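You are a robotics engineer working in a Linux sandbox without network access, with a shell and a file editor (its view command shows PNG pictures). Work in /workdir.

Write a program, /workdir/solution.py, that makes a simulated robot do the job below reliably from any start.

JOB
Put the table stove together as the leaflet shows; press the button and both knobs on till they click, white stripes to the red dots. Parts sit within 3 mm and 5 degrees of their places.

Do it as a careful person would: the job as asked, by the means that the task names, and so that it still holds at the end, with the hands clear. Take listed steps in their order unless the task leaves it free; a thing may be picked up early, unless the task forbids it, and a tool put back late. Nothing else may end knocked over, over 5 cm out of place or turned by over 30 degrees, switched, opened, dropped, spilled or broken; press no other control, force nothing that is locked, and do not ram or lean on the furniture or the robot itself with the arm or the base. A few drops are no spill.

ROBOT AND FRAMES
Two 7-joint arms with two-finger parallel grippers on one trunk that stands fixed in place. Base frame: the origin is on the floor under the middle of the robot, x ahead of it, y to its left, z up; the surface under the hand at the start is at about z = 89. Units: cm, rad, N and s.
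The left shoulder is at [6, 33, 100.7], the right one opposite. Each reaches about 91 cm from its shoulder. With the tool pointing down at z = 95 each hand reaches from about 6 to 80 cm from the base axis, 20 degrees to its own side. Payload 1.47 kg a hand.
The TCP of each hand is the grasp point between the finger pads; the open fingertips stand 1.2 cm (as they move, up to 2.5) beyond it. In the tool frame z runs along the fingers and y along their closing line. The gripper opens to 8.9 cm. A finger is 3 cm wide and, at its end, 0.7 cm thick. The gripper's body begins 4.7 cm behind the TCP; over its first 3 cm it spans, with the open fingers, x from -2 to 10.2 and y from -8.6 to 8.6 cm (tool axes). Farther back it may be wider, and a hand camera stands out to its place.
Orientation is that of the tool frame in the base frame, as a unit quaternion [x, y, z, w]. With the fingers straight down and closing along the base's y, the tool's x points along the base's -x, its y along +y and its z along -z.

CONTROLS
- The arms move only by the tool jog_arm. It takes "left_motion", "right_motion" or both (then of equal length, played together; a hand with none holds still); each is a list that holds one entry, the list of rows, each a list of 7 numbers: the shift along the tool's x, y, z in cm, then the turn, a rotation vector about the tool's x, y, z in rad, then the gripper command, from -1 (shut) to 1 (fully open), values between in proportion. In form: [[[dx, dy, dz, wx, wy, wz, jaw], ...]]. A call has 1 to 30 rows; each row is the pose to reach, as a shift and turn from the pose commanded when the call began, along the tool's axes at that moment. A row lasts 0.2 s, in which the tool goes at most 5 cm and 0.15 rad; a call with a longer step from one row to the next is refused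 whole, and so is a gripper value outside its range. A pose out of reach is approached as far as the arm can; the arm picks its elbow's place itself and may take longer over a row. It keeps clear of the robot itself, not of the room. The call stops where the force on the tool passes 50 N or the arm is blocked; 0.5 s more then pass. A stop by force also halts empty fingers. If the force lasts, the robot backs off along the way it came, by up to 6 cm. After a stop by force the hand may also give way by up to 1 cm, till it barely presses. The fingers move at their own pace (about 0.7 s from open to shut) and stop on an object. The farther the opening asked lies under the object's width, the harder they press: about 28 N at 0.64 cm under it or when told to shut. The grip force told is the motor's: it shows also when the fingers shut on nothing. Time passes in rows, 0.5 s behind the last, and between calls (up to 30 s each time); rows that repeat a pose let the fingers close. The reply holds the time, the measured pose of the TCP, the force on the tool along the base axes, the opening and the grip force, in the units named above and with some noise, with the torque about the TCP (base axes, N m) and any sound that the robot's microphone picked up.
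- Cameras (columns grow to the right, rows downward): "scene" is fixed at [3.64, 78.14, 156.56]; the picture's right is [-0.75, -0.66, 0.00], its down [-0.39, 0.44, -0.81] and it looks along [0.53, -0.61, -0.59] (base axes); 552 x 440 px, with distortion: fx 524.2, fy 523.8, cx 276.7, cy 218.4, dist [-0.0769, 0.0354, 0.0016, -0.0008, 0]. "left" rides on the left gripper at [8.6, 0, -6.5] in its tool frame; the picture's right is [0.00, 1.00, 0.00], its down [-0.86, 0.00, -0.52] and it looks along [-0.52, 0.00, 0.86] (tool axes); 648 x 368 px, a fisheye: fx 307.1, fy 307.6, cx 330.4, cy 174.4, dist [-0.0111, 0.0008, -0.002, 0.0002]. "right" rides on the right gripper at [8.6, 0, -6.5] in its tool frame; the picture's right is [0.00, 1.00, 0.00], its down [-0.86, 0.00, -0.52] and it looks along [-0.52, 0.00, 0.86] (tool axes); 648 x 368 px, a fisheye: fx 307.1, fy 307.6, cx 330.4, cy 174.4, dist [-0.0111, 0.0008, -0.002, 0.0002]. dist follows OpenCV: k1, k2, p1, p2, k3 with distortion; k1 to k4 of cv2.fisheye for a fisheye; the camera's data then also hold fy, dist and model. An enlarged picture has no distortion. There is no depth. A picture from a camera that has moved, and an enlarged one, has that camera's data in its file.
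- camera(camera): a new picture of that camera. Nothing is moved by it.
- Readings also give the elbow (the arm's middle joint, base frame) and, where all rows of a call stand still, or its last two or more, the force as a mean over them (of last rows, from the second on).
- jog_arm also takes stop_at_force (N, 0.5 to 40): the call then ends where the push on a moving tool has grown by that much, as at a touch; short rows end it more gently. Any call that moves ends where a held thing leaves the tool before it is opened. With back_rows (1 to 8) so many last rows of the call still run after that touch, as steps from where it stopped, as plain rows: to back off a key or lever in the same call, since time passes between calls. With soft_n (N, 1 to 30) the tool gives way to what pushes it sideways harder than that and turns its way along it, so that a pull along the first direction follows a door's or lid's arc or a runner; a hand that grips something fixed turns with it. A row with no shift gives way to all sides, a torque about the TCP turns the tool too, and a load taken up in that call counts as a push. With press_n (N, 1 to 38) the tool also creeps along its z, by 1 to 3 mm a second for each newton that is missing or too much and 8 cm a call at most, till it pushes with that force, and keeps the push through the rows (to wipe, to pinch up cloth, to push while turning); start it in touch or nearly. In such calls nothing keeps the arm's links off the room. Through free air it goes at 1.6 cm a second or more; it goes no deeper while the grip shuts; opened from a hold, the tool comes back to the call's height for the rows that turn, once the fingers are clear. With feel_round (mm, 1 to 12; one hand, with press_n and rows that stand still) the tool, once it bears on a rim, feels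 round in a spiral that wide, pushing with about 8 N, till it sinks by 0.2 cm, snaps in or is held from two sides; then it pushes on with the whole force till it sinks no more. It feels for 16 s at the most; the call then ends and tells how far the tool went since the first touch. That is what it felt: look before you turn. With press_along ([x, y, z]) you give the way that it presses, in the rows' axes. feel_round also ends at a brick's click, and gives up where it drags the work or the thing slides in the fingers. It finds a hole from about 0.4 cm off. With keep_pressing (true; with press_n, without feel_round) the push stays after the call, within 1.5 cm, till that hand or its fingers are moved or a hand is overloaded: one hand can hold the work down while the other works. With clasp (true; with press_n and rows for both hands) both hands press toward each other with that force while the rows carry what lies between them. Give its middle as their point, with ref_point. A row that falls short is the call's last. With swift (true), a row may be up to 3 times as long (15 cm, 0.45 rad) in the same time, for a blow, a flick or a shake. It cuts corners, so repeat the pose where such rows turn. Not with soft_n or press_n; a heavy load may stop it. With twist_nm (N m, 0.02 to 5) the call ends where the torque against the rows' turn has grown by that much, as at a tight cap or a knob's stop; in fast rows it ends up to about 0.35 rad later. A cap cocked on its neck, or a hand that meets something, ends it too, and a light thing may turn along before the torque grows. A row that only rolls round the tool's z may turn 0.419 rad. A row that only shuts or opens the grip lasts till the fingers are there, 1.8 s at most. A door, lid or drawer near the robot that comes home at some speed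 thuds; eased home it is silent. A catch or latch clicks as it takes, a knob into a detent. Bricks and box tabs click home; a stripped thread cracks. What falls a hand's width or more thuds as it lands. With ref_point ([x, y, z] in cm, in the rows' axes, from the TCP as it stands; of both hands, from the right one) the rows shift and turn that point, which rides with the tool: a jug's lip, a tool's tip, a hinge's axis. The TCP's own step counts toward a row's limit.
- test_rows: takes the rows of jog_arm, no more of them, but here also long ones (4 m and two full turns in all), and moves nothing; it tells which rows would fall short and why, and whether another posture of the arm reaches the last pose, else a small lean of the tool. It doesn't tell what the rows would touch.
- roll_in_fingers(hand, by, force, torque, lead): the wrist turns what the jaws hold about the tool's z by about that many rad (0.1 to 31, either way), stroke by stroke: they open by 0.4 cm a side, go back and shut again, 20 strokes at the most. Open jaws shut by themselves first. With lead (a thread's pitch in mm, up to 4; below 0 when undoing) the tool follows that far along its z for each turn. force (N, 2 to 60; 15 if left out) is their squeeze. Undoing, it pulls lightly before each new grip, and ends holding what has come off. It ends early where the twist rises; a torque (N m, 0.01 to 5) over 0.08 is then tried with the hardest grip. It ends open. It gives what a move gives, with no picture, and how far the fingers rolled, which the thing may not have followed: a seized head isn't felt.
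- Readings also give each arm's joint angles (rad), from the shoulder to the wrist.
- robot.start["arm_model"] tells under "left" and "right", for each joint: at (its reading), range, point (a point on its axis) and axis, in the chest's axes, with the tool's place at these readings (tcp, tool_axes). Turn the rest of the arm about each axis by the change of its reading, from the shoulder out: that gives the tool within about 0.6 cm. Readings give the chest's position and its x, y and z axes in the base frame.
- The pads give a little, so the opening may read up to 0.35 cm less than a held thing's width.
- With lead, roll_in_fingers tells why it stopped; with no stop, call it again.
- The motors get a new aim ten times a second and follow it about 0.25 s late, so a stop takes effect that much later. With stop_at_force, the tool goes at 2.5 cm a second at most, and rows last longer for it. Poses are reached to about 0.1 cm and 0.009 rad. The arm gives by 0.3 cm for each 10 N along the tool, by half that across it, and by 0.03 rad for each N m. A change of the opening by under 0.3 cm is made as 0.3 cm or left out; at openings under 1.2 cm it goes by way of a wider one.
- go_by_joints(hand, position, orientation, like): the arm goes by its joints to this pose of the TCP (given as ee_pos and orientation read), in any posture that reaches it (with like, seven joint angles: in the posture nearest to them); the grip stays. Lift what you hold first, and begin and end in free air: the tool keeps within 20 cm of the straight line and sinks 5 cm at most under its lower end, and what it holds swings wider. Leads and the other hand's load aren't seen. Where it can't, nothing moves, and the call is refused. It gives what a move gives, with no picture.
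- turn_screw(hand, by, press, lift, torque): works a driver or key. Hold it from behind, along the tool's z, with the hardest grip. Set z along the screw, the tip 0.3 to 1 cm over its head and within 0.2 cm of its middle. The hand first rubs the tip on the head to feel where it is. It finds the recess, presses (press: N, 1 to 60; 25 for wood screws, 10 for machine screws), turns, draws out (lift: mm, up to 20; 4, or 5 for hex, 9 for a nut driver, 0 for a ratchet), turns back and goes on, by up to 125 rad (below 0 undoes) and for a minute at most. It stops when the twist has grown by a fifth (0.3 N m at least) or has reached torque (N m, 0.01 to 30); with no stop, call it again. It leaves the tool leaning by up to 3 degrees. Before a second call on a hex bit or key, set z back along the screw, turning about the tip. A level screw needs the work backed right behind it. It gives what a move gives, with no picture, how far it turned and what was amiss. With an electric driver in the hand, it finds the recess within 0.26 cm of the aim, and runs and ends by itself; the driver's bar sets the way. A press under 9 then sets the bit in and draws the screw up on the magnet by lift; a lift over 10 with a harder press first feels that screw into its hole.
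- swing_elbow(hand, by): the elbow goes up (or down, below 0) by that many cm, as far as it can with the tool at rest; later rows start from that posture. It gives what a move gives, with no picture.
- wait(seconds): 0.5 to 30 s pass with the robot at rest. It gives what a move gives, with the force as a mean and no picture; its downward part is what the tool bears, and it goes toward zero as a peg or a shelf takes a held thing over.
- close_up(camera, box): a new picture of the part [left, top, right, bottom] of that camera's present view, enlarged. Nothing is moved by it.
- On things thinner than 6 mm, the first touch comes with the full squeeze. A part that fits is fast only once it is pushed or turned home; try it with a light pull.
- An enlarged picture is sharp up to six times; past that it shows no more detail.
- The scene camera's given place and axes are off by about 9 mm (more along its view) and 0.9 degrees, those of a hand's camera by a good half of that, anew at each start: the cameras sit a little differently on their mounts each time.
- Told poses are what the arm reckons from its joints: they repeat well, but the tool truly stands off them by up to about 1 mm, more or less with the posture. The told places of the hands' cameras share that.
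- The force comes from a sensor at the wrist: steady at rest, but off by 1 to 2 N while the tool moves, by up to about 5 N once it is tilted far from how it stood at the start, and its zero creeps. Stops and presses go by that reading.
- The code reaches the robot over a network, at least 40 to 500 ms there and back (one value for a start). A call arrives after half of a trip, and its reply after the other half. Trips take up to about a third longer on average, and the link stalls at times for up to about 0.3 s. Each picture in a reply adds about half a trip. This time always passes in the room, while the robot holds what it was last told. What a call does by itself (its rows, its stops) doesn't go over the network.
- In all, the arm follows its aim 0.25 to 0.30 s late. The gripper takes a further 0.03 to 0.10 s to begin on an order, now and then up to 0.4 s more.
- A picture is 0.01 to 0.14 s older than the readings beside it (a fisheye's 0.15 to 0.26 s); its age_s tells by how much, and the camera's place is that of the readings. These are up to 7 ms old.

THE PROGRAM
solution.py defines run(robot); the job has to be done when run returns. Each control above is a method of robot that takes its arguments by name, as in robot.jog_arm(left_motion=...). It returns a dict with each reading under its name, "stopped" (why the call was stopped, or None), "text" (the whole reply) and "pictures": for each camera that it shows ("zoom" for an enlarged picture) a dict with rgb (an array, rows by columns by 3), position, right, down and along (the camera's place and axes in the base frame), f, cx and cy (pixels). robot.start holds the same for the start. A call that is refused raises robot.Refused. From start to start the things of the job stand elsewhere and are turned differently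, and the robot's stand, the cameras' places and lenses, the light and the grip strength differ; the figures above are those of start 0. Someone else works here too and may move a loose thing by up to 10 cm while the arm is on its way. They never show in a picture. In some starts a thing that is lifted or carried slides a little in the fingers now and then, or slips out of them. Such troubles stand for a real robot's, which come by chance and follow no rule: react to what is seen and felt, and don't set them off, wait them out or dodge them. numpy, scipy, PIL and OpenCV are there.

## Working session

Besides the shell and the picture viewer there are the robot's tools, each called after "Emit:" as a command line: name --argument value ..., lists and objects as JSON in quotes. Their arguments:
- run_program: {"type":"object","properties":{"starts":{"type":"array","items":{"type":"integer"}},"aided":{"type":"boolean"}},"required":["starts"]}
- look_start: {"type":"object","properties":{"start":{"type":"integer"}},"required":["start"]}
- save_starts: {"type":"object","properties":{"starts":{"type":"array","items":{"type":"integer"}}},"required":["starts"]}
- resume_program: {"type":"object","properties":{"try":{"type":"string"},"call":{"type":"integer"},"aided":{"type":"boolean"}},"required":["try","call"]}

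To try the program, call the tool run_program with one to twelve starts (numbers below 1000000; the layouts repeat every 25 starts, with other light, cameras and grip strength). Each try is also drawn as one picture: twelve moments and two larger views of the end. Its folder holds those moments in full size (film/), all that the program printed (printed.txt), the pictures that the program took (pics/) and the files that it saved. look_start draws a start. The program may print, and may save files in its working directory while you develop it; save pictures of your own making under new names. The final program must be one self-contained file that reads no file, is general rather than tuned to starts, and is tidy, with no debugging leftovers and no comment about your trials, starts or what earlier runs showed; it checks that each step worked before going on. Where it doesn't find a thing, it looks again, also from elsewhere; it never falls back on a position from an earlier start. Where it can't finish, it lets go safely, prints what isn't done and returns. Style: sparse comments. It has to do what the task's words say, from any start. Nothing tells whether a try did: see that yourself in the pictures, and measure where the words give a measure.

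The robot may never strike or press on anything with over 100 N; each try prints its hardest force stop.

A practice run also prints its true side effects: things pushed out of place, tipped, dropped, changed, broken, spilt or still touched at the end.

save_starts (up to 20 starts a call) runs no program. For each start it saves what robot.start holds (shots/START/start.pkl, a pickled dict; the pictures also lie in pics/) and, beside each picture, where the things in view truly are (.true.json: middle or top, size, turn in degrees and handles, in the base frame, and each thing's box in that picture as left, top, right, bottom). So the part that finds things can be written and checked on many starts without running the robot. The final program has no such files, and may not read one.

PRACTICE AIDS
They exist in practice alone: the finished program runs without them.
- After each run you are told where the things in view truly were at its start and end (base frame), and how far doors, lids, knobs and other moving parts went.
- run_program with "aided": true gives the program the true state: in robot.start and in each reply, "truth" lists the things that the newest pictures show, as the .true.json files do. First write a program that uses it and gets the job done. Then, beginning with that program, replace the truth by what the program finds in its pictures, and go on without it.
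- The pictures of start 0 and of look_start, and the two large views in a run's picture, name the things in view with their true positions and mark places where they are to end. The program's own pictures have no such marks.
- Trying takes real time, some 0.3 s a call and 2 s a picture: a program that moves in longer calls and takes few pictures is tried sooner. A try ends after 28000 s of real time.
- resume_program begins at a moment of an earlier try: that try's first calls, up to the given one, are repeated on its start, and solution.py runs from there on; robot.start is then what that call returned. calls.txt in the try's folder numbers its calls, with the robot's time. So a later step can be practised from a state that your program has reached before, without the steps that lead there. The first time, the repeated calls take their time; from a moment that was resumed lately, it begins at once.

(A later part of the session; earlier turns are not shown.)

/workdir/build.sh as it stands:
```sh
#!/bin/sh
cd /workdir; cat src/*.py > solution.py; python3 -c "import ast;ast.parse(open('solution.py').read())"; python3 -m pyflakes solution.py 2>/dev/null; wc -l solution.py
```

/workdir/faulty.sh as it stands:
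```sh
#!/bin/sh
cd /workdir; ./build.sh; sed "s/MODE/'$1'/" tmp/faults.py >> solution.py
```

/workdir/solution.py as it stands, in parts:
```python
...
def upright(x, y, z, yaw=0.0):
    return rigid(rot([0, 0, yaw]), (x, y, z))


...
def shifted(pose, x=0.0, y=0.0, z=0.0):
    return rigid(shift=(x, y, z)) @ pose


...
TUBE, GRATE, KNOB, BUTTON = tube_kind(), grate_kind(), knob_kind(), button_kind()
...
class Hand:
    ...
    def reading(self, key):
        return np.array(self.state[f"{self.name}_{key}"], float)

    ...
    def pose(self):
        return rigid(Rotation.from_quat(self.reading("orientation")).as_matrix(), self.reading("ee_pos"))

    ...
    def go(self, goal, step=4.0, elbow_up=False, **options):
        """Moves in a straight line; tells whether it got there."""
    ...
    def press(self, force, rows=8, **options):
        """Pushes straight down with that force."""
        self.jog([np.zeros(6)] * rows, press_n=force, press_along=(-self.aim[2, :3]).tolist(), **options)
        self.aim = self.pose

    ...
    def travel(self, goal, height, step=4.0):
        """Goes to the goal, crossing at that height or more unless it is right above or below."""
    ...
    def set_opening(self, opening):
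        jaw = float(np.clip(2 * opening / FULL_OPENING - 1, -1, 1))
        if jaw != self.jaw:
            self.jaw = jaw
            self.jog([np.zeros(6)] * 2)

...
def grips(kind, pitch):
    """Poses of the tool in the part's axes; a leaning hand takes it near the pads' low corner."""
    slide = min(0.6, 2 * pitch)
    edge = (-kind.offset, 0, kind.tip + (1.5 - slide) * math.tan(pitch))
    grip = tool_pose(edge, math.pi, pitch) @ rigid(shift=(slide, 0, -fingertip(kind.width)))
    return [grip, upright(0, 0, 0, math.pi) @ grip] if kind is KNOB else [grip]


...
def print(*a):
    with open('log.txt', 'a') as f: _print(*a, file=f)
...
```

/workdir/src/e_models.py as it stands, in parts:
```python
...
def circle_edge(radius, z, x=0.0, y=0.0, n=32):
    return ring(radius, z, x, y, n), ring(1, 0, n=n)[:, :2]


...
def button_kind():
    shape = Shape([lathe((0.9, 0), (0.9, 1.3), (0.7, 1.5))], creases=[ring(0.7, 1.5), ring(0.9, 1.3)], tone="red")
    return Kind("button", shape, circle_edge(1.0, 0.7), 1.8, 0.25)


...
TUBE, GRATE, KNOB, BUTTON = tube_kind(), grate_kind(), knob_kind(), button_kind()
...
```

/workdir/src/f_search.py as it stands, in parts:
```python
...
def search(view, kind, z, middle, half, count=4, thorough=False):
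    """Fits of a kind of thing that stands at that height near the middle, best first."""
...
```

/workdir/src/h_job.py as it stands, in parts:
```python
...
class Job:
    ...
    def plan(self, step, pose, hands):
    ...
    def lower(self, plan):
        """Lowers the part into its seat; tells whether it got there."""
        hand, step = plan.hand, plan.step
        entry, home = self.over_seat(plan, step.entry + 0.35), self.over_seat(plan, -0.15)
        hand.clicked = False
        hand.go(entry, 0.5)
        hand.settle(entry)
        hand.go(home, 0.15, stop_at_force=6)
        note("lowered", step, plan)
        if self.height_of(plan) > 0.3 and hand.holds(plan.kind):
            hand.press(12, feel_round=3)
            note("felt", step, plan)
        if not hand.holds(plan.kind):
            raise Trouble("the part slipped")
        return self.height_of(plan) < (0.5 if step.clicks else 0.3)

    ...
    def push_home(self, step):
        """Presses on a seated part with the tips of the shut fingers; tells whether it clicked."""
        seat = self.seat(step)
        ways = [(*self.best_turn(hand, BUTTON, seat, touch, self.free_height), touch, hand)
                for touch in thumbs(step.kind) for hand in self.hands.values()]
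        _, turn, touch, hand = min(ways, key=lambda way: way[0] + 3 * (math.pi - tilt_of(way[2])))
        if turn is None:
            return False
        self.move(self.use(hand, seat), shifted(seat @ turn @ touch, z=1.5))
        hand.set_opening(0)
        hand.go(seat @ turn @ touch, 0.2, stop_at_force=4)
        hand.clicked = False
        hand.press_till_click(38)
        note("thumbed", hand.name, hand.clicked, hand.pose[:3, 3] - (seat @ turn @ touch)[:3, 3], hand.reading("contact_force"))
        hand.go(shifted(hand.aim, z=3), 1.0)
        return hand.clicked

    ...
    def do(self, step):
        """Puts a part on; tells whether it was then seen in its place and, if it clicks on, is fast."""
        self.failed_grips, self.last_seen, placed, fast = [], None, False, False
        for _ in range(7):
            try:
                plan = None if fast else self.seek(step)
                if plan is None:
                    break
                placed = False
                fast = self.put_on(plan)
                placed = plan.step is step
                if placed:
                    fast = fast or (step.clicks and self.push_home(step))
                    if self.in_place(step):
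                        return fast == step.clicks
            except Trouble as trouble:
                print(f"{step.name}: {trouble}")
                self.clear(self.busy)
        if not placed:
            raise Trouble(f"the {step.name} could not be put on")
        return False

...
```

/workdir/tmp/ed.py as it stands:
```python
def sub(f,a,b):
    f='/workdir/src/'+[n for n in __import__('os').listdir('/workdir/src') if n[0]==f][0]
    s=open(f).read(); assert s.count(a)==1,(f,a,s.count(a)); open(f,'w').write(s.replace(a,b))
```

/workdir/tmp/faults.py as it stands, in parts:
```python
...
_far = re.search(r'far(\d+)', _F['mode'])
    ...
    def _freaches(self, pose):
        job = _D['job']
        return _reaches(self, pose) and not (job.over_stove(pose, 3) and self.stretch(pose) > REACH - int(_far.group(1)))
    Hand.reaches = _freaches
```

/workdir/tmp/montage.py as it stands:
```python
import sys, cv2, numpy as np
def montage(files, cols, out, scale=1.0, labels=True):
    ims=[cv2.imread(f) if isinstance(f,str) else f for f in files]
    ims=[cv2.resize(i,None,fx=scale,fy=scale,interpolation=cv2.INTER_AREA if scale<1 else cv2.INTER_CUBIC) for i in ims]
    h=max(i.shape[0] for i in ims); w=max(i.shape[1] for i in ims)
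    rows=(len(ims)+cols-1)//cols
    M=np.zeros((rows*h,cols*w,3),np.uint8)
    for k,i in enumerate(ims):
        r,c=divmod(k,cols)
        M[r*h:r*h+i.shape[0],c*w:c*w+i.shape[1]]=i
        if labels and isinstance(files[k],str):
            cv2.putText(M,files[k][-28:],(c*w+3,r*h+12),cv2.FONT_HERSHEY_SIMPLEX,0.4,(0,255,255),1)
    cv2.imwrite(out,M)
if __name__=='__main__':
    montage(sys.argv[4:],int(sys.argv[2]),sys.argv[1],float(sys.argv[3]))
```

```bash
cd /workdir && sed -n '/STEP knob on the stove.s right/,/STEP button/p' runs/026_start65/log.txt | tail -12 | cut -c1-330; echo; sed -n '/STEP button/,$p' runs/026_start90/log.txt | tail -16| cut -c1-330; echo;  sed -n '/STEP knob on the stove.s left/,$p' runs/026_start115/log.txt | grep -v 'exam\|survey' | cut -c1-330
```

```text
 gripped left w 1.18 F 27.6 turn -1.73 lean 0.60 gap 5.0
 held 1.08 1.08 [ 0.008  0.001  0.002 -0.    -0.005 -0.002] w 1.18 TRUE d=[ 0.051  0.01  -0.094] yaw 73.0 tilt 0
 held 1.08 1.08 [ 0.016  0.    -0.017 -0.    -0.03   0.001] w 1.18 TRUE d=[ 0.008 -0.06  -0.091] yaw 173.0 tilt 0
 stove 0.96 0.07 [ 0.034 -0.156  0.031 -0.    -0.    -0.001]
     365 jog_arm ['TOUCH']
 lowered [-0.071 -0.012  0.637] F [-0.6 -0.4 -0.4] w 1.18
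     366 jog_arm ['the left tool went since the first touch: [-0.12, 0.01, -0.07]']
 felt [ 0.029 -0.008  0.141] F [ 1.4 -3.7  6.5] w 1.18
     367 jog_arm ['TOUCH']
  pull 0.02 [-0.5 -0.6  0.1]
 check 1.0 [ 0.044  0.092  0.139 -0.003 -0.006  0.017] TRUE d=[ 0.005 -0.197  0.069] yaw 174.0 tilt 0
STEP button on the stove's left call 372 t 614.7

 survey 1.00(49.5,-34.0,89.3)
 examine 0.91 [ 49.53 -33.94  89.39]
 examine 0.91 [ 49.52 -33.94  89.42]
 examined 0.92 [ 49.534 -33.939  89.445   0.      0.      0.   ] TRUE d=[ 0.066 -0.061 -0.095] yaw 0.0 tilt 0
 gripped right w 1.82 F 27.8 turn 0.02 lean 0.35 gap 8.91
 held 1.06 1.06 [ 0.012  0.081 -0.002  0.001 -0.002  0.   ] w 1.82 TRUE d=[-0.002  0.007  0.01 ] yaw 0.0 tilt 0
 held 1.02 1.02 [ 0.    -0.001  0.006  0.    -0.    -0.   ] w 1.82 TRUE d=[ 0.036 -0.087 -0.024] yaw -7.0 tilt 0
 stove 1.0 0.07 [ 0.071 -0.027  0.006 -0.    -0.     0.001]
 lowered [0.025 0.025 0.142] F [-0.5 -0.3  4. ] w 1.82
  pull 0.52 [ 0.2 -0.2  0.1]
     423 jog_arm ['heard: snap']
  thumbed right False [0.118 0.072 0.176] [1.4 0.  2.3]
 check 0.95 [-0.033  0.013  0.142 -0.     0.002 -0.   ] TRUE d=[ 0.063 -0.076  0.119] yaw -5.0 tilt 0
DOUBTFUL
All parts are on.
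END calls 436 cpu 46.5 elbow 22.6

STEP knob on the stove's left call 264 t 455.4
INJECT mute False
 gripped right w 1.19 F 27.6 turn 0.16 lean 0.00 gap 2.19
 held 1.0 1.0 [0.005 0.052 0.003 0.003 0.004 0.001] w 1.19 TRUE d=[ 0.025 -0.057  0.03 ] yaw 0.0 tilt 0
 held 1.04 1.04 [ 0.007 -0.     0.01   0.     0.001  0.001] w 1.19 TRUE d=[ 0.042 -0.041  0.052] yaw -69.0 tilt 0
 lowered [ 0.015 -0.009  0.004] F [0.1 0.7 2.9] w 1.19
 gripped right w 1.19 F 28.0 turn 2.09 lean 0.50 gap 3.12
 held 1.08 1.08 [ 0.022 -0.075  0.004  0.    -0.001 -0.001] w 1.19 TRUE d=[ 0.056  0.069 -0.011] yaw -69.0 tilt 0
 held 1.08 1.08 [ 0.007 -0.005 -0.008  0.    -0.002  0.   ] w 1.19 TRUE d=[ 0.145 -0.038 -0.029] yaw 173.0 tilt 0
 stove 1.0 0.09 [ 0.016 -0.05  -0.001 -0.    -0.     0.002]
     312 jog_arm ['TOUCH']
 lowered [ 0.013 -0.002  0.588] F [0.1 1.3 0. ] w 1.19
     313 jog_arm ['the right tool went since the first touch: [-0.15, -0.03, -0.16]', 'heard: snap', 'stopped in row 8 (right hand): it sank and bears again, or is held from two sides; the commanded pose is now the measured one']
 felt [0.029 0.08  0.043] F [1.7 1.8 0.8] w 1.19
     316 jog_arm ['TOUCH']
  pull 0.01 [-0.6  1.2 -1.7]
 check 0.84 [ 0.041  0.001  0.029 -0.    -0.011 -0.008] TRUE d=[ 0.049 -0.007  0.   ] yaw 173.0 tilt 0
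STEP knob on the stove's right call 321 t 564.1
INJECT mute True
 gripped left w 1.19 F 27.8 turn 0.22 lean 0.00 gap 1.28
 held 1.04 1.04 [ 0.001  0.003 -0.024 -0.     0.001  0.001] w 1.19 TRUE d=[0.132 0.026 0.012] yaw 5.0 tilt 0
 held 0.97 0.97 [-0.018  0.001 -0.026 -0.    -0.002 -0.001] w 1.19 TRUE d=[ 0.099 -0.02   0.063] yaw 73.0 tilt 0
 lowered [ 0.066 -0.014 -0.039] F [ 0.1 -0.3  1.8] w 1.19
 gripped left w 1.19 F 27.8 turn -1.74 lean 0.60 gap 4.99
 held 0.99 0.99 [ 0.001  0.099  0.001 -0.    -0.005  0.001] w 1.19 TRUE d=[ 0.095 -0.043  0.003] yaw 74.0 tilt 0
 held 1.08 1.08 [ 0.019  0.001 -0.014  0.001 -0.033 -0.   ] w 1.19 TRUE d=[ 0.123 -0.028 -0.007] yaw 173.0 tilt 0
 stove 1.0 0.07 [-0.054  0.002  0.01   0.    -0.    -0.001]
     375 jog_arm ['TOUCH']
 lowered [-0.089  0.009  0.595] F [ 0.5  0.  -0.3] w 1.19
     376 jog_arm ['the left tool went since the first touch: [-0.09, 0.03, -0.47]', 'stopped in row 8 (left hand): it sank and bears again, or is held from two sides; the commanded pose is now the measured one']
 felt [-0.108  0.016  0.227] F [-0.3 -0.1  2.5] w 1.19
  pull 0.68 [ 0.1 -0.3 -0.1]
     385 jog_arm ['heard: snap']
  thumbed left True [0.077 0.008 0.067] [ 1.1 -0.3  1.2]
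 check 0.8 [ 0.06   0.012  0.02  -0.001 -0.011  0.002] TRUE d=[ 0.054 -0.027 -0.01 ] yaw 173.0 tilt 0
STEP button on the stove's left call 389 t 689.4
INJECT mute True
 gripped right w 1.82 F 28.1 turn 0.02 lean 0.35 gap 8.92
 held 1.03 1.03 [ 0.036 -0.078  0.027 -0.006 -0.002  0.   ] w 1.82 TRUE d=[0.063 0.03  0.017] yaw 0.0 tilt 0
 held 0.97 0.97 [ 0.005 -0.002  0.016 -0.001 -0.001  0.   ] w 1.82 TRUE d=[ 0.028 -0.074  0.017] yaw -7.0 tilt 0
 stove 0.92 0.05 [ 0.026  0.025 -0.    -0.     0.     0.001]
 lowered [0.041 0.017 0.178] F [0.9 0.4 3.8] w 1.82
  pull 0.51 [0.4 0.9 0.3]
     421 jog_arm ['TOUCH']
     422 jog_arm ['heard: snap']
  thumbed right True [0.1   0.036 0.092] [0.2 1.2 1.2]
 check 0.95 [-0.011 -0.029  0.063  0.001  0.001  0.   ] TRUE d=[ 0.086 -0.043  0.045] yaw -6.0 tilt 0
All parts are on.
END calls 428 cpu 43.6 elbow 22.6
```

```bash
cd /workdir && tail -22 runs/026_start90/calls.txt | tr '\n' ';'; cat > tmp/pullexp.py <<'E'

def run(robot):
    st = dict(robot.start)
    st['pictures'] = {n: robot.camera(camera=n)['pictures'][n] for n in ('left', 'right')}
    st['arm_model'] = {n: {'point': [[6, 33 * s, 0]]} for n, s in (('left', 1), ('right', -1))}
    st['chest position'] = [0, 0, 100.7]
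    robot.start = st
    h = Hand(robot, 'right')
    part = upright(68.78, -15.66, 95.1)
    pick = part @ grips(BUTTON, 0.1)[0]
    h.travel(shifted(pick, z=4), 108)
    h.set_opening(3.2)
    h.go(pick, 0.4, stop_at_force=5)
    h.set_opening(0)
    def tr():
        r = robot.camera(camera='scene'); r2 = robot.camera(camera='right')
        return [t['centre'] for t in r['truth'] + r2['truth'] if 'button' in t['name']]
    print('w', h.opening, h.pose[:3, 3], tr())
    for f in (3, 6, 12):
        z = h.pose[2, 3]
        h.go(shifted(h.aim, z=0.8), 0.08, stop_at_force=f)
        print(f, h.pose[2, 3] - z, h.reading('contact_force'), h.state['stopped'], re.findall('heard.*', h.state['text']), tr())
    h.press(15); print(h.pose[2, 3], re.findall('heard.*', h.state['text']), tr())
    h.press(1); h.set_opening(4); h.go(shifted(h.aim, z=8)); print(tr())
E
cat src/[a-h]_*.py | grep -v '^ *note(' > solution.py; cat tmp/pullexp.py >> solution.py
```

```text
415 628.6 s jog_arm;416 631.2 s jog_arm;417 631.2 s close_up;418 631.4 s close_up;419 632.8 s jog_arm;420 635.3 s jog_arm;421 638.1 s jog_arm;422 640.3 s jog_arm;423 641.5 s jog_arm;424 643.1 s jog_arm;425 644.1 s jog_arm;426 645.5 s jog_arm;427 647.8 s jog_arm;428 650.0 s jog_arm;429 652.2 s jog_arm;430 654.4 s jog_arm;431 656.5 s jog_arm;432 658.1 s jog_arm;433 659.7 s jog_arm;434 659.8 s close_up;435 660.8 s jog_arm;436 663.8 s jog_arm;
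```

Emit:
resume_program --try "026_start90" --call 436 --aided true

```text
start 90: the program ran to its end; ended at 689 s after 26 calls; force stops 0; side effects: none; picture: runs/027_start90/film.png
truly, at the start (base frame, cm): table stove middle [60.4, -0.6, 92.6], turned 83.0 degrees; brass mixing tube middle [49.8, 37.6, 90.5], turned -86.0 degrees; large burner crown middle [57.3, 37.5, 90.9], turned -86.0 degrees; large burner lid middle [57.4, 29.5, 90.1], turned -55.0 degrees; stove grate middle [73.5, 35.5, 91.8], turned 70.0 degrees; brass mixing tube middle [52.3, -28.2, 90.5], turned -111.0 degrees; small burner crown middle [57.1, -29.5, 90.9], turned -90.0 degrees; small burner lid middle [57.1, -39.1, 90.1], turned -90.0 degrees; stove grate middle [70.3, -37.8, 92.0], turned -98.0 degrees; stove knob middle [50.6, 26.6, 90.6], turned -86.0 degrees; stove knob middle [49.6, -39.8, 90.6], turned -90.0 degrees; igniter button middle [49.6, -34.0, 90.1], turned -90.0 degrees
truly, at the end (base frame, cm): table stove middle [60.4, -0.6, 92.6], turned 83.0 degrees; large burner crown middle [56.9, -10.1, 96.5], turned -167.0 degrees; large burner lid middle [57.0, -10.1, 98.1], turned -65.0 degrees; stove grate middle [59.3, 9.4, 97.6], turned 83.0 degrees; small burner crown middle [59.3, 9.4, 96.5], turned -52.0 degrees; small burner lid middle [59.3, 9.4, 98.1], turned -14.0 degrees; stove grate middle [57.0, -10.1, 97.6], turned -97.0 degrees; stove knob middle [71.1, 3.6, 96.2], turned 84.0 degrees; stove knob middle [69.8, -7.1, 96.2], turned 83.0 degrees; igniter button middle [68.8, -15.7, 95.9], turned -94.0 degrees; white stove parts tray middle [63.1, -34.4, 89.5], turned -90.0 degrees; table stove leaflet middle [94.5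, -8.2, 102.3], turned -86.0 degrees; grey stove parts tray middle [63.7, 33.1, 89.5], turned -86.0 degrees
w 1.75 [ 68.79 -15.69  97.98] [[68.8, -15.7, 95.9]]
3 0.0 [ 0.  -0.3  0.1] stopped in row 4 (right hand): the force on the tool changed by as much as was asked; the commanded pose now lies on the row's line, as far along as the tool got [] [[68.8, -15.7, 95.9], [68.8, -15.7, 95.9]]
6 0.0 [-0.9 -0.6  0.1] stopped in row 6 (right hand): the force on the tool changed by as much as was asked; the commanded pose now lies on the row's line, as far along as the tool got [] [[68.8, -15.7, 95.9], [68.8, -15.7, 95.9]]
12 0.0 [-2.6 -0.8  0.2] stopped in row 10 (right hand): the force on the tool changed by as much as was asked; the commanded pose now lies on the row's line, as far along as the tool got [] [[68.8, -15.7, 95.9], [68.8, -15.7, 95.9]]
97.97 [] [[68.8, -15.7, 95.9], [68.8, -15.7, 95.9]]
[[68.8, -15.7, 95.9], [68.8, -15.7, 95.9]]
```

```bash
cd /workdir/tmp && python3 - <<'E'
from ed import sub
sub('h','''        hand.go(seat @ turn @ touch, 0.2, stop_at_force=4)
        hand.clicked = False
''','''        hand.clicked = False
        hand.go(seat @ turn @ touch, 0.2, stop_at_force=4)
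''')
sub('h','''                placed = plan.step is step
                if placed:
                    fast = fast or (step.clicks and self.push_home(step))
''','''                placed, heard = plan.step is step, plan.hand.clicked
                if placed:
                    if step.clicks and not (fast and heard):
                        fast = self.push_home(step) or heard
''')
sub('e','circle_edge(1.0, 0.7), 1.8, 0.25)','circle_edge(1.0, 0.7), 1.8, 0.25, lean=0.65)')
s=open('faults.py').read()
s=s.replace("REACH - int(_far.group(1)))","REACH - int(_far.group(1)) - {KNOB: -2, BUTTON: 3, GRATE: -2}.get(job.todo[0].kind, 0))")
open('faults.py','w').write(s)
E
cd ..
./faulty.sh "far9"
```

```text
1385 solution.py
```

Emit:
run_program --starts '[140,165,134]' --aided true

```text
start 140: the program ran to its end; ended at 1533 s after 877 calls; force stops 0; side effects: none; picture: runs/028_start140/film.png
truly, at the start (base frame, cm): table stove middle [60.4, -0.6, 92.6], turned 83.0 degrees; brass mixing tube middle [49.8, 37.6, 90.5], turned -86.0 degrees; large burner crown middle [57.3, 37.5, 90.9], turned -86.0 degrees; large burner lid middle [57.4, 29.5, 90.1], turned -55.0 degrees; stove grate middle [73.5, 35.5, 91.8], turned 70.0 degrees; brass mixing tube middle [52.3, -28.2, 90.5], turned -111.0 degrees; small burner crown middle [57.1, -29.5, 90.9], turned -90.0 degrees; small burner lid middle [57.1, -39.1, 90.1], turned -90.0 degrees; stove grate middle [70.3, -37.7, 92.0], turned -98.0 degrees; stove knob middle [50.6, 26.7, 90.6], turned -86.0 degrees; stove knob middle [49.6, -39.8, 90.6], turned -90.0 degrees; igniter button middle [49.6, -34.0, 90.1], turned -90.0 degrees; white stove parts tray middle [63.1, -34.3, 89.5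], turned -90.0 degrees; grey stove parts tray middle [63.7, 33.2, 89.5], turned -86.0 degrees
truly, at the end (base frame, cm): table stove middle [60.4, -0.6, 92.6], turned 83.0 degrees; large burner crown middle [57.0, -10.0, 96.5], turned -167.0 degrees; large burner lid middle [57.0, -9.9, 98.1], turned -75.0 degrees; stove grate middle [59.3, 9.5, 97.6], turned 84.0 degrees; small burner crown middle [59.2, 9.4, 96.5], turned -44.0 degrees; small burner lid middle [59.3, 9.4, 98.8], turned 148.0 degrees; stove grate middle [56.4, -35.4, 92.4], turned -115.0 degrees; stove knob middle [69.8, -7.1, 96.2], turned 82.0 degrees; stove knob middle [46.1, -33.6, 90.6], turned -92.0 degrees; igniter button middle [68.8, -15.6, 95.8], turned 152.0 degrees; white stove parts tray middle [61.7, -30.4, 89.5], turned -97.0 degrees; grey stove parts tray middle [63.7, 33.2, 89.5], turned -86.0 degrees

start 165: the program ran to its end; ended at 732 s after 466 calls; force stops 0; side effects: none; picture: runs/028_start165/film.png
truly, at the start (base frame, cm): table stove middle [60.4, -0.6, 92.6], turned 83.0 degrees; brass mixing tube middle [49.8, 37.6, 90.5], turned -86.0 degrees; large burner crown middle [57.3, 37.5, 90.9], turned -86.0 degrees; large burner lid middle [57.4, 29.5, 90.1], turned -55.0 degrees; stove grate middle [73.5, 35.5, 91.8], turned 70.0 degrees; brass mixing tube middle [52.3, -28.2, 90.5], turned -111.0 degrees; small burner crown middle [57.1, -29.5, 90.9], turned -90.0 degrees; small burner lid middle [57.1, -39.1, 90.1], turned -90.0 degrees; stove grate middle [70.3, -37.8, 92.0], turned -98.0 degrees; stove knob middle [50.6, 26.6, 90.6], turned -86.0 degrees; stove knob middle [49.6, -39.8, 90.6], turned -90.0 degrees; igniter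 button middle [49.6, -34.0, 90.1], turned -90.0 degrees; white stove parts tray middle [63.1, -34.4, 89.5], turned -90.0 degrees
truly, at the end (base frame, cm): table stove middle [60.4, -0.6, 92.6], turned 83.0 degrees; large burner crown middle [57.0, -10.1, 96.5], turned -167.0 degrees; large burner lid middle [57.0, -10.1, 98.1], turned -76.0 degrees; stove grate middle [59.3, 9.4, 97.6], turned 83.0 degrees; small burner crown middle [59.3, 9.4, 96.5], turned -43.0 degrees; small burner lid middle [59.3, 9.4, 98.1], turned 2.0 degrees; stove grate middle [57.0, -10.1, 97.6], turned -97.0 degrees; stove knob middle [71.1, 3.6, 96.2], turned 83.0 degrees; stove knob middle [69.8, -7.1, 96.2], turned 83.0 degrees; igniter button middle [68.8, -15.7, 95.8], turned -7.0 degrees; white stove parts tray middle [63.1, -34.4, 89.5], turned -90.0 degrees; grey stove parts tray middle [63.7, 33.1, 89.5], turned -86.0 degrees

start 134: the program ran to its end; ended at 612 s after 375 calls; force stops 0; side effects: none; picture: runs/028_start134/film.png
truly, at the start (base frame, cm): table stove middle [62.4, 14.9, 92.6], turned -91.0 degrees; brass mixing tube middle [46.9, 54.3, 90.5], turned -94.0 degrees; large burner crown middle [54.4, 53.2, 90.9], turned -94.0 degrees; large burner lid middle [55.1, 44.1, 90.1], turned -66.0 degrees; stove grate middle [70.7, 45.1, 91.8], turned -17.0 degrees; brass mixing tube middle [43.0, -8.0, 90.1], turned -73.0 degrees; small burner crown middle [56.5, -15.2, 90.9], turned -49.0 degrees; small burner lid middle [54.5, -23.8, 90.1], turned -90.0 degrees; stove grate middle [68.5, -19.0, 92.0], turned -90.0 degrees; stove knob middle [46.2, 43.4, 90.6], turned -94.0 degrees; stove knob middle [47.0, -24.5, 90.6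], turned -90.0 degrees; igniter button middle [47.0, -18.7, 90.1], turned -90.0 degrees
truly, at the end (base frame, cm): table stove middle [62.4, 14.9, 92.6], turned -91.0 degrees; large burner crown middle [64.8, 24.7, 96.5], turned -34.0 degrees; large burner lid middle [64.8, 24.7, 98.1], turned -67.0 degrees; stove grate middle [64.8, 24.7, 97.6], turned -1.0 degrees; small burner crown middle [64.6, 5.1, 96.5], turned -50.0 degrees; small burner lid middle [64.6, 5.1, 98.1], turned -75.0 degrees; stove grate middle [64.6, 5.1, 97.6], turned -91.0 degrees; stove knob middle [52.4, 20.4, 96.2], turned -91.0 degrees; stove knob middle [52.2, 9.6, 96.2], turned -91.0 degrees; igniter button middle [52.5, 29.0, 95.8], turned -45.0 degrees; grey stove parts tray middle [60.0, 48.0, 89.5], turned -94.0 degrees
```

```bash
cd /workdir && python3 tmp/brief.py runs/028_* | cut -c1-900
```

```text
== runs/028_start134

tube on the stove's left call 38: s e0.88 e0.94 E0.97 G(gap1.76) L0.054 C0.85 
tube on the stove's right call 64: s {ELBOW 73 [-4.51, -42.31, 126.99] [27.95, -25.08, 122.06]} e0.98 e0.91 E0.97 G(gap1.55) L0.036 C0.89 
large crown on the stove's left call 94: s e0.78 e0.78 E0.95 G(gap1.14) L0.039 C0.7 
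small crown on the stove's right call 118: s e0.73 e0.76 E0.93 G(gap1.46) L0.029 C0.74 
large lid on the stove's left call 149: s e0.89 e0.84 E0.91 G(gap1.49) L0.019 C0.5 
small lid on the stove's right call 173: s e0.94 e0.89 E0.93 G(gap1.52) L-0.04 C0.79 
grate on the stove's left call 204: s e0.94 e0.91 E0.93 G(gap7.01) L0.039 C0.85 
grate on the stove's right call 232: s e1.0 e1.0 E0.71 G(gap7.07) L0.028 C0.9 
knob on the stove's left call 262: s e0.91 e0.0 s e0.84 e0.94 E0.98 G(gap4.91) L0.121 {296 jog_arm ['heard: snap']} {pull 0.0 [-1.4  0.6 -1.5]} C0.93 
knob on the stove's right call 303: s e1.0 e0.5 E0.69 G(gap2.4) L0.151 {330 jog_arm ['heard: snap']} {pull 0.01 [-1.6  0.5 -2.1]} C0.86 
button on the stove's left call 337: s e0.9 e0.9 E0.93 G(gap7.39) L0.212 {366 jog_arm ['heard: snap']} {pull 0.0 [-0.2 -0.2 -0.5]} C0.94 {All parts are on.} {END calls 375 cpu 36.3 elbow 9.4}
== runs/028_start140

tube on the stove's left call 37: s e0.89 e0.94 E0.96 G(gap1.12) L-0.006 C0.86 
tube on the stove's right call 66: s e0.92 e0.96 E0.99 G(gap3.18) L0.062 C0.86 
large crown on the stove's left call 93: s e0.81 e0.74 E0.95 G(gap1.67) L0.06 C0.71 
small crown on the stove's right call 120: s e0.75 e0.71 E0.91 G(gap2.63) L-0.017 s e0.73 e0.72 E0.91 G(gap2.09) L0.057 C0.74 
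large lid on the stove's left call 175: s e0.93 e0.82 E0.89 G(gap2.03) L0.002 C0.75 
small lid on the stove's right call 199: s e0.97 e0.88 E0.94 G(gap1.57) {216 jog_arm ['stopped in row 7 (right hand): the held thing left the tool; the commanded pose is now the measu} <[57.0, -10.0, 98.1] -76.0 0> <[61.8, -34.2, 90.1] -2.0 180> {small lid on the stove's right: the right hand stopped short: stopped in row 7 (right hand): the held thing le} s e0.57 e0.55 E0.61 tilt180 G(gap0.46) {240 jog_arm ['stopped in row 16 (right hand): the held thing left the tool; the commanded pose is now the meas} <[57.0, -9.9, 98.1] -75.0 0> <[62.7, -12.3, 95.8] 88.0 180> {small lid on the stove's right: the right hand stopped short: stopped in row 16 (right hand): the held thing l} s*4 e0.65 e0.6 E0.65 tilt180 G(gap1.07) L-0.153 s e0.71 e0.67 E0.7 tilt180 G(gap1.26) L0.224 C0.47 
grate on the stove's left call 307: s s e0.73 e0.6 E0.61 tilt177 G(gap2.19) <[73.5, 35.5, 91.8] 70.0 2> <[54.9, -34.5, 92.4] -107.0 177> {grate on the stove's left: the grip is 0.0 cm wide} s*3 e0.66 e0.41 s e0.74 e0.55 E0.63 tilt177 G(gap7.01) {grate on the stove's left: the grip is 0.0 cm wide} s*3 e0.77 e0.61 E0.62 tilt177 G(gap2.17) {grate on the stove's left: the grip is 0.0 cm wide} s*3 e0.65 e0.3 s e0.76 e0.54 E0.62 tilt177 G(gap7.0) {grate on the stove's left: the grip is 0.0 cm wide} s*3 e0.74 e0.6 E0.61 tilt177 G(gap2.2) {grate on the stove's left: the grip is 0.0 cm wide} s*3 e0.67 e0.36 s e0.74 e0.49 E0.54 tilt177 G(gap7.01) {grate on the stove's left: the grip is 0.0 cm wide} s*3 e0.71 e0.61 E0.62 tilt177 G(gap2.21) {grate on the stove's left: the grip is 0.0 cm wide} {GAVE UP the grate on the stove's left could not be put on} {DOUBTFUL} 
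grate on the stove's right call 512: s e0.99 e0.98 E0.99 G(gap13.88) L0.059 C0.87 
knob on the stove's left call 538: s e0.67 e0.33 s e0.68 e0.39 s*7 e0.93 e0.93 E0.98 G(gap1.33) L-0.107 s e1.0 e0.92 E0.98 G(gap0.28) L0.437 F-0.096 {pull 0.01 [-1.4  0.4 -2.3]} C1.0 
knob on the stove's right call 643: s*7 e0.68 e0.33 s e0.92 s*9 e0.03 s*13 e0.1 s {GAVE UP the knob on the stove's right could not be put on} {DOUBTFUL} 
button on the stove's left call 774: s*3 e0.87 e0.64 E0.77 <[48.3, -28.4, 90.1] -97.0 0> {button on the stove's left: the fingers met something} s e0.83 e0.78 E0.81 {button on the stove's left: the fingers met something} s e0.83 e0.92 E0.9 {button on the stove's left: the fingers met something} s e0.82 e0.85 E0.85 G(gap6.26) L0.19 {868 jog_arm ['heard: snap']} {pull 0.0 [-2.2  0.4 -1.9]} C0.94 {All parts are on.} {END calls 877 cpu 210.2 elbow 24.0}
== runs/028_start165

tube on the stove's left call 38: s e0.85 e0.96 E0.96 G(gap1.63) L-0.036 C0.85 
tube on the stove's right call 68: s e0.85 e0.95 E0.99 G(gap3.14) L0.04 C0.87 
large crown on the stove's left call 96: s e0.8 e0.7 E0.96 G(gap1.68) L0.023 C0.73 
small crown on the stove's right call 123: s e0.77 e0.75 E0.93 G(gap2.67) L0.097 s e0.78 e0.71 E0.91 G(gap2.08) L0.08 C0.77 
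large lid on the stove's left call 177: s e0.93 e0.76 E0.89 G(gap2.0) L0.046 C0.8 
small lid on the stove's right call 201: s e0.92 e0.89 E0.92 G(gap1.51) L0.036 s e0.9 e0.87 E0.91 G(gap1.37) L0.025 C0.82 
grate on the stove's left call 253: s e1.0 e0.99 E0.99 G(gap11.23) L-0.002 C0.86 
grate on the stove's right call 288: s e0.99 e0.99 E0.99 G(gap13.88) L-0.023 C0.85 
knob on the stove's left call 315: s e0.94 e0.9 E0.99 G(gap2.24) L0.02 s e1.0 e0.82 E1.0 G(gap3.24) L0.531 F0.148 {370 jog_arm ['heard: snap']} {pull -0.01 [-2.1  0.5 -2.3]} C0.93 
knob on the stove's right call 377: s e0.92 e0.92 E0.99 G(gap1.32) L-0.05 s e1.0 e0.49 E0.77 G(gap5.58) L-0.096 {426 jog_arm ['heard: snap']} {pull 0.0 [-1.7  0.9 -1.9]} C0.88 
button on the stove's left call 433: s e0.9 e0.82 E0.87 G(gap4.13) L0.16 {457 jog_arm ['heard: snap']} {pull 0.0 [-1.4  0.1 -1. ]} C0.96 {All parts are on.} {END calls 466 cpu 55.1 elbow 24.4}
```

View /workdir/runs/028_start140/film.png

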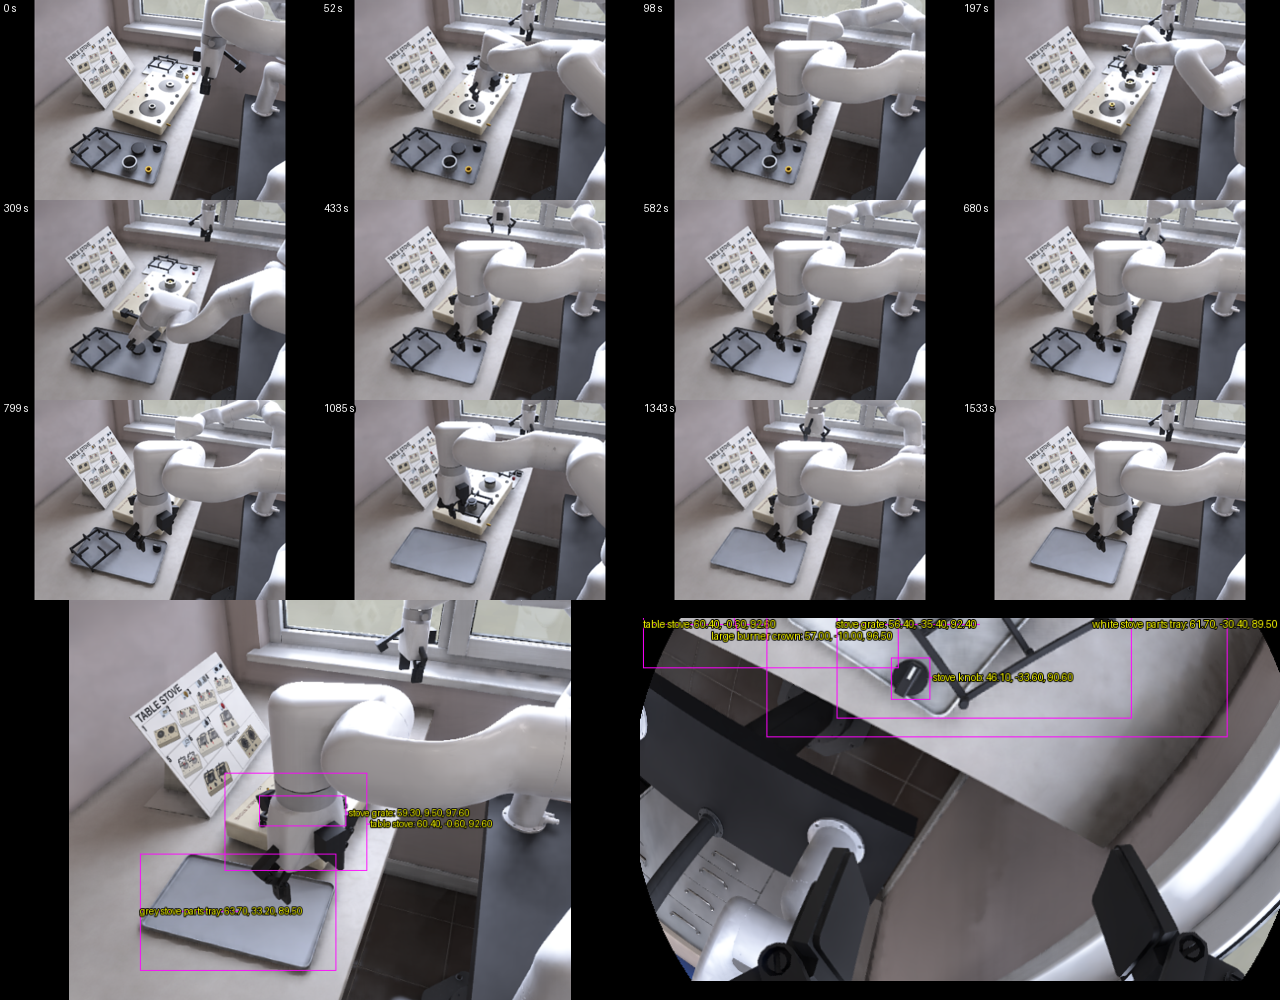

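```bash
cd /workdir && python3 - <<'E'
import glob,re
tot={}
for f in sorted(glob.glob('runs/*/log.txt')):
    L=open(f).read().split('\n'); step='';g=''
    inj=any('INJECT drop' in l for l in L)
    for i,l in enumerate(L):
        if l.startswith('STEP'): step=l.split(' call')[0][5:]
        if l.startswith(' gripped'):
            g=l
            m=re.search(r'lean ([\d.]+)',l)
            if m and not inj: tot.setdefault(step.split(' on')[0].split()[-1],[]).append(float(m.group(1)))
        if 'left the tool' in l and 'jog_arm' in l:
            print(f.split('/')[1],'|',step,'|',g[9:70],'|',re.search(r'row \d+',l).group(0), '|',[x.strip()[:70] for x in L[i+1:i+2]], [re.sub(r'.*\[','[',x) for x in L[i+2:i+6] if x.startswith('       ')][:2])
import numpy as np
for k,v in tot.items(): v=np.array(v); print(k,len(v),(v>=0.25).sum())
E
```

```text
010_start8 | large lid on the left | left w 5.77 F 28.1 turn -0.53 lean 0.05 gap 1.5 | row 7 | ['large lid on the left: the left hand stopped short: stopped in row 7 ('] ['[57.7, 30.7, 90.2] -82.0 1', '[59.5, -33.8, 90.1] -90.0 0']
014_start60 | large crown on the left | left w 5.59 F 28.4 turn -1.58 lean 0.09 gap 1.03 | row 7 | ['large crown on the left: the left hand stopped short: stopped in row 7'] []
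014_start77 | tube on the left | left w 2.35 F 27.8 turn 0.08 lean 0.00 gap 1.68 | row 7 | ['tube on the left: the left hand stopped short: stopped in row 7 (left '] []
018_start82 | large crown on the left | left w 5.47 F 27.5 turn -0.09 lean 0.15 gap 2.03 | row 6 | ['large crown on the left: the left hand stopped short: stopped in row 6'] ['[60.0, 37.8, 90.9] -87.0 0', '[60.0, -30.7, 90.9] -87.0 0']
020_start84 | grate on the right | right w 0.59 F 27.2 turn -0.24 lean 0.15 gap 9.58 | row 10 | ['survey'] []
022_start104 | tube on the right | right w 2.32 F 23.8 turn -0.29 lean 0.10 gap 1.2 | row 6 | ['TROUBLE at call 134 [ 53.04 -18.95 102.25] w 0.0'] ['[64.9, 19.2, 96.1] -21.0 0', '[53.3, -18.1, 90.5] -110.0 0']
025_start15 | large lid on the stove's left | left w 5.8 F 25.6 turn -0.45 lean 0.10 gap 1.49 | row 7 | ['TROUBLE at call 168 [ 57.5   29.26 101.8 ] w 1.08'] ['[57.5, 29.8, 90.1] -56.0 0', '[57.1, -39.1, 90.1] -90.0 0']
026_start90 | small lid on the stove's right | right w 4.69 F 28.4 turn -0.67 lean 0.45 gap 1.36 | row 6 | ['TROUBLE at call 186 [ 56.66 -38.65 101.76] w 0.0'] ['[57.0, -10.1, 98.1] -65.0 0', '[55.2, -40.7, 90.1] -97.0 0']
028_start140 | small lid on the stove's right | right w 4.68 F 27.7 turn -0.67 lean 0.30 gap 1.57 | row 7 | ['TROUBLE at call 216 [ 56.98 -38.89 103.06] w 0.36'] ['[57.0, -10.0, 98.1] -76.0 0', '[61.8, -34.2, 90.1] -2.0 180']
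028_start140 | small lid on the stove's right | right w 4.64 F 27.3 turn -1.82 lean 0.30 gap 0.46 | row 16 | ['TROUBLE at call 240 [ 58.02 -10.55 102.85] w 0.92'] ['[57.0, -9.9, 98.1] -75.0 0', '[62.7, -12.3, 95.8] 88.0 180']
tube 98 7
crown 92 21
lid 95 21
grate 95 19
knob 101 13
button 44 24
```

```bash
cd /workdir && sed -n '/STEP small lid/,/STEP grate/p' runs/028_start140/log.txt | cut -c1-200 | head -32; ls runs/028_start140/dev_2[12345]*; python3 tmp/montage.py tmp/m.png 3 0.75 $(ls runs/028_start140/dev_2[23]*.jpg | grep -v survey | head -6)
```

```text
STEP small lid on the stove's right call 199 t 330.4
 survey 1.00(57.1,-39.1,89.3)
 examine 0.97 [ 57.06 -39.03  89.38]
 examine 0.88 [ 57.06 -38.96  89.4 ]
 examined 0.94 [ 57.071 -39.012  89.466   0.      0.      0.   ] TRUE d=[ 0.029 -0.088 -0.116] yaw 0.0 tilt 0
 gripped right w 4.68 F 27.7 turn -0.67 lean 0.30 gap 1.57
     216 jog_arm ['stopped in row 7 (right hand): the held thing left the tool; the commanded pose is now the measured one']
TROUBLE at call 216 [ 56.98 -38.89 103.06] w 0.36
       large burner lid [57.0, -10.0, 98.1] -76.0 0
       small burner lid [61.8, -34.2, 90.1] -2.0 180
       large burner lid [57.0, -10.0, 98.1] -76.0 0
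       small burner lid [61.8, -34.2, 90.1] -2.0 180
small lid on the stove's right: the right hand stopped short: stopped in row 7 (right hand): the held thing left the tool; the commanded pose is now the measured one
 survey 0.74(61.8,-34.4,89.3)
 examine 0.57 [ 61.8  -34.07  89.02]
 examine 0.55 [ 61.83 -34.07  88.95]
 examined 0.61 [ 61.814 -34.069  88.956   0.      0.      0.   ] TRUE d=[-0.014 -0.131  0.394] yaw 88.0 tilt 180
 gripped right w 4.64 F 27.3 turn -1.82 lean 0.30 gap 0.46
 held 0.56 0.56 [-0.045 -0.081  0.002 -0.001  0.    -0.   ] w 4.64 TRUE d=[-0.075 -0.079  0.402] yaw 88.0 tilt 180
     240 jog_arm ['stopped in row 16 (right hand): the held thing left the tool; the commanded pose is now the measured one']
TROUBLE at call 240 [ 58.02 -10.55 102.85] w 0.92
       large burner lid [57.0, -9.9, 98.1] -75.0 0
       small burner lid [62.7, -12.3, 95.8] 88.0 180
       large burner lid [57.0, -9.9, 98.1] -75.0 0
       small burner lid [62.7, -12.3, 95.8] 88.0 180
     247 jog_arm ['TOUCH']
small lid on the stove's right: the right hand stopped short: stopped in row 16 (right hand): the held thing left the tool; the commanded pose is now the measured one
 survey 0.52(46.5,-33.1,89.3)
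 survey 0.54(46.7,-33.2,89.3)
 survey 
 survey 0.50(38.3,-33.0,89.3) 0.95(62.6,-12.5,95.0) 0.57(71.6,18.3,95.0) 0.45(60.0,-9.5,95.0) 0.67(69.7,14.3,97.5) 0.48(61.7,-13.4,97.4) 0.46(61.5,4.5,97.4) 0.63(69.2,13.2,98.0) 0.48(59.0,-11.3,98.0) 
 examine 0.65 [ 62.72 -12.27  94.57]
runs/028_start140/dev_212_examined.jpg
runs/028_start140/dev_227_survey.jpg
runs/028_start140/dev_229_examine.jpg
runs/028_start140/dev_233_examine.jpg
runs/028_start140/dev_233_examined.jpg
runs/028_start140/dev_238_held.jpg
runs/028_start140/dev_253_survey.jpg
runs/028_start140/dev_255_survey.jpg
runs/028_start140/dev_258_survey.jpg
```

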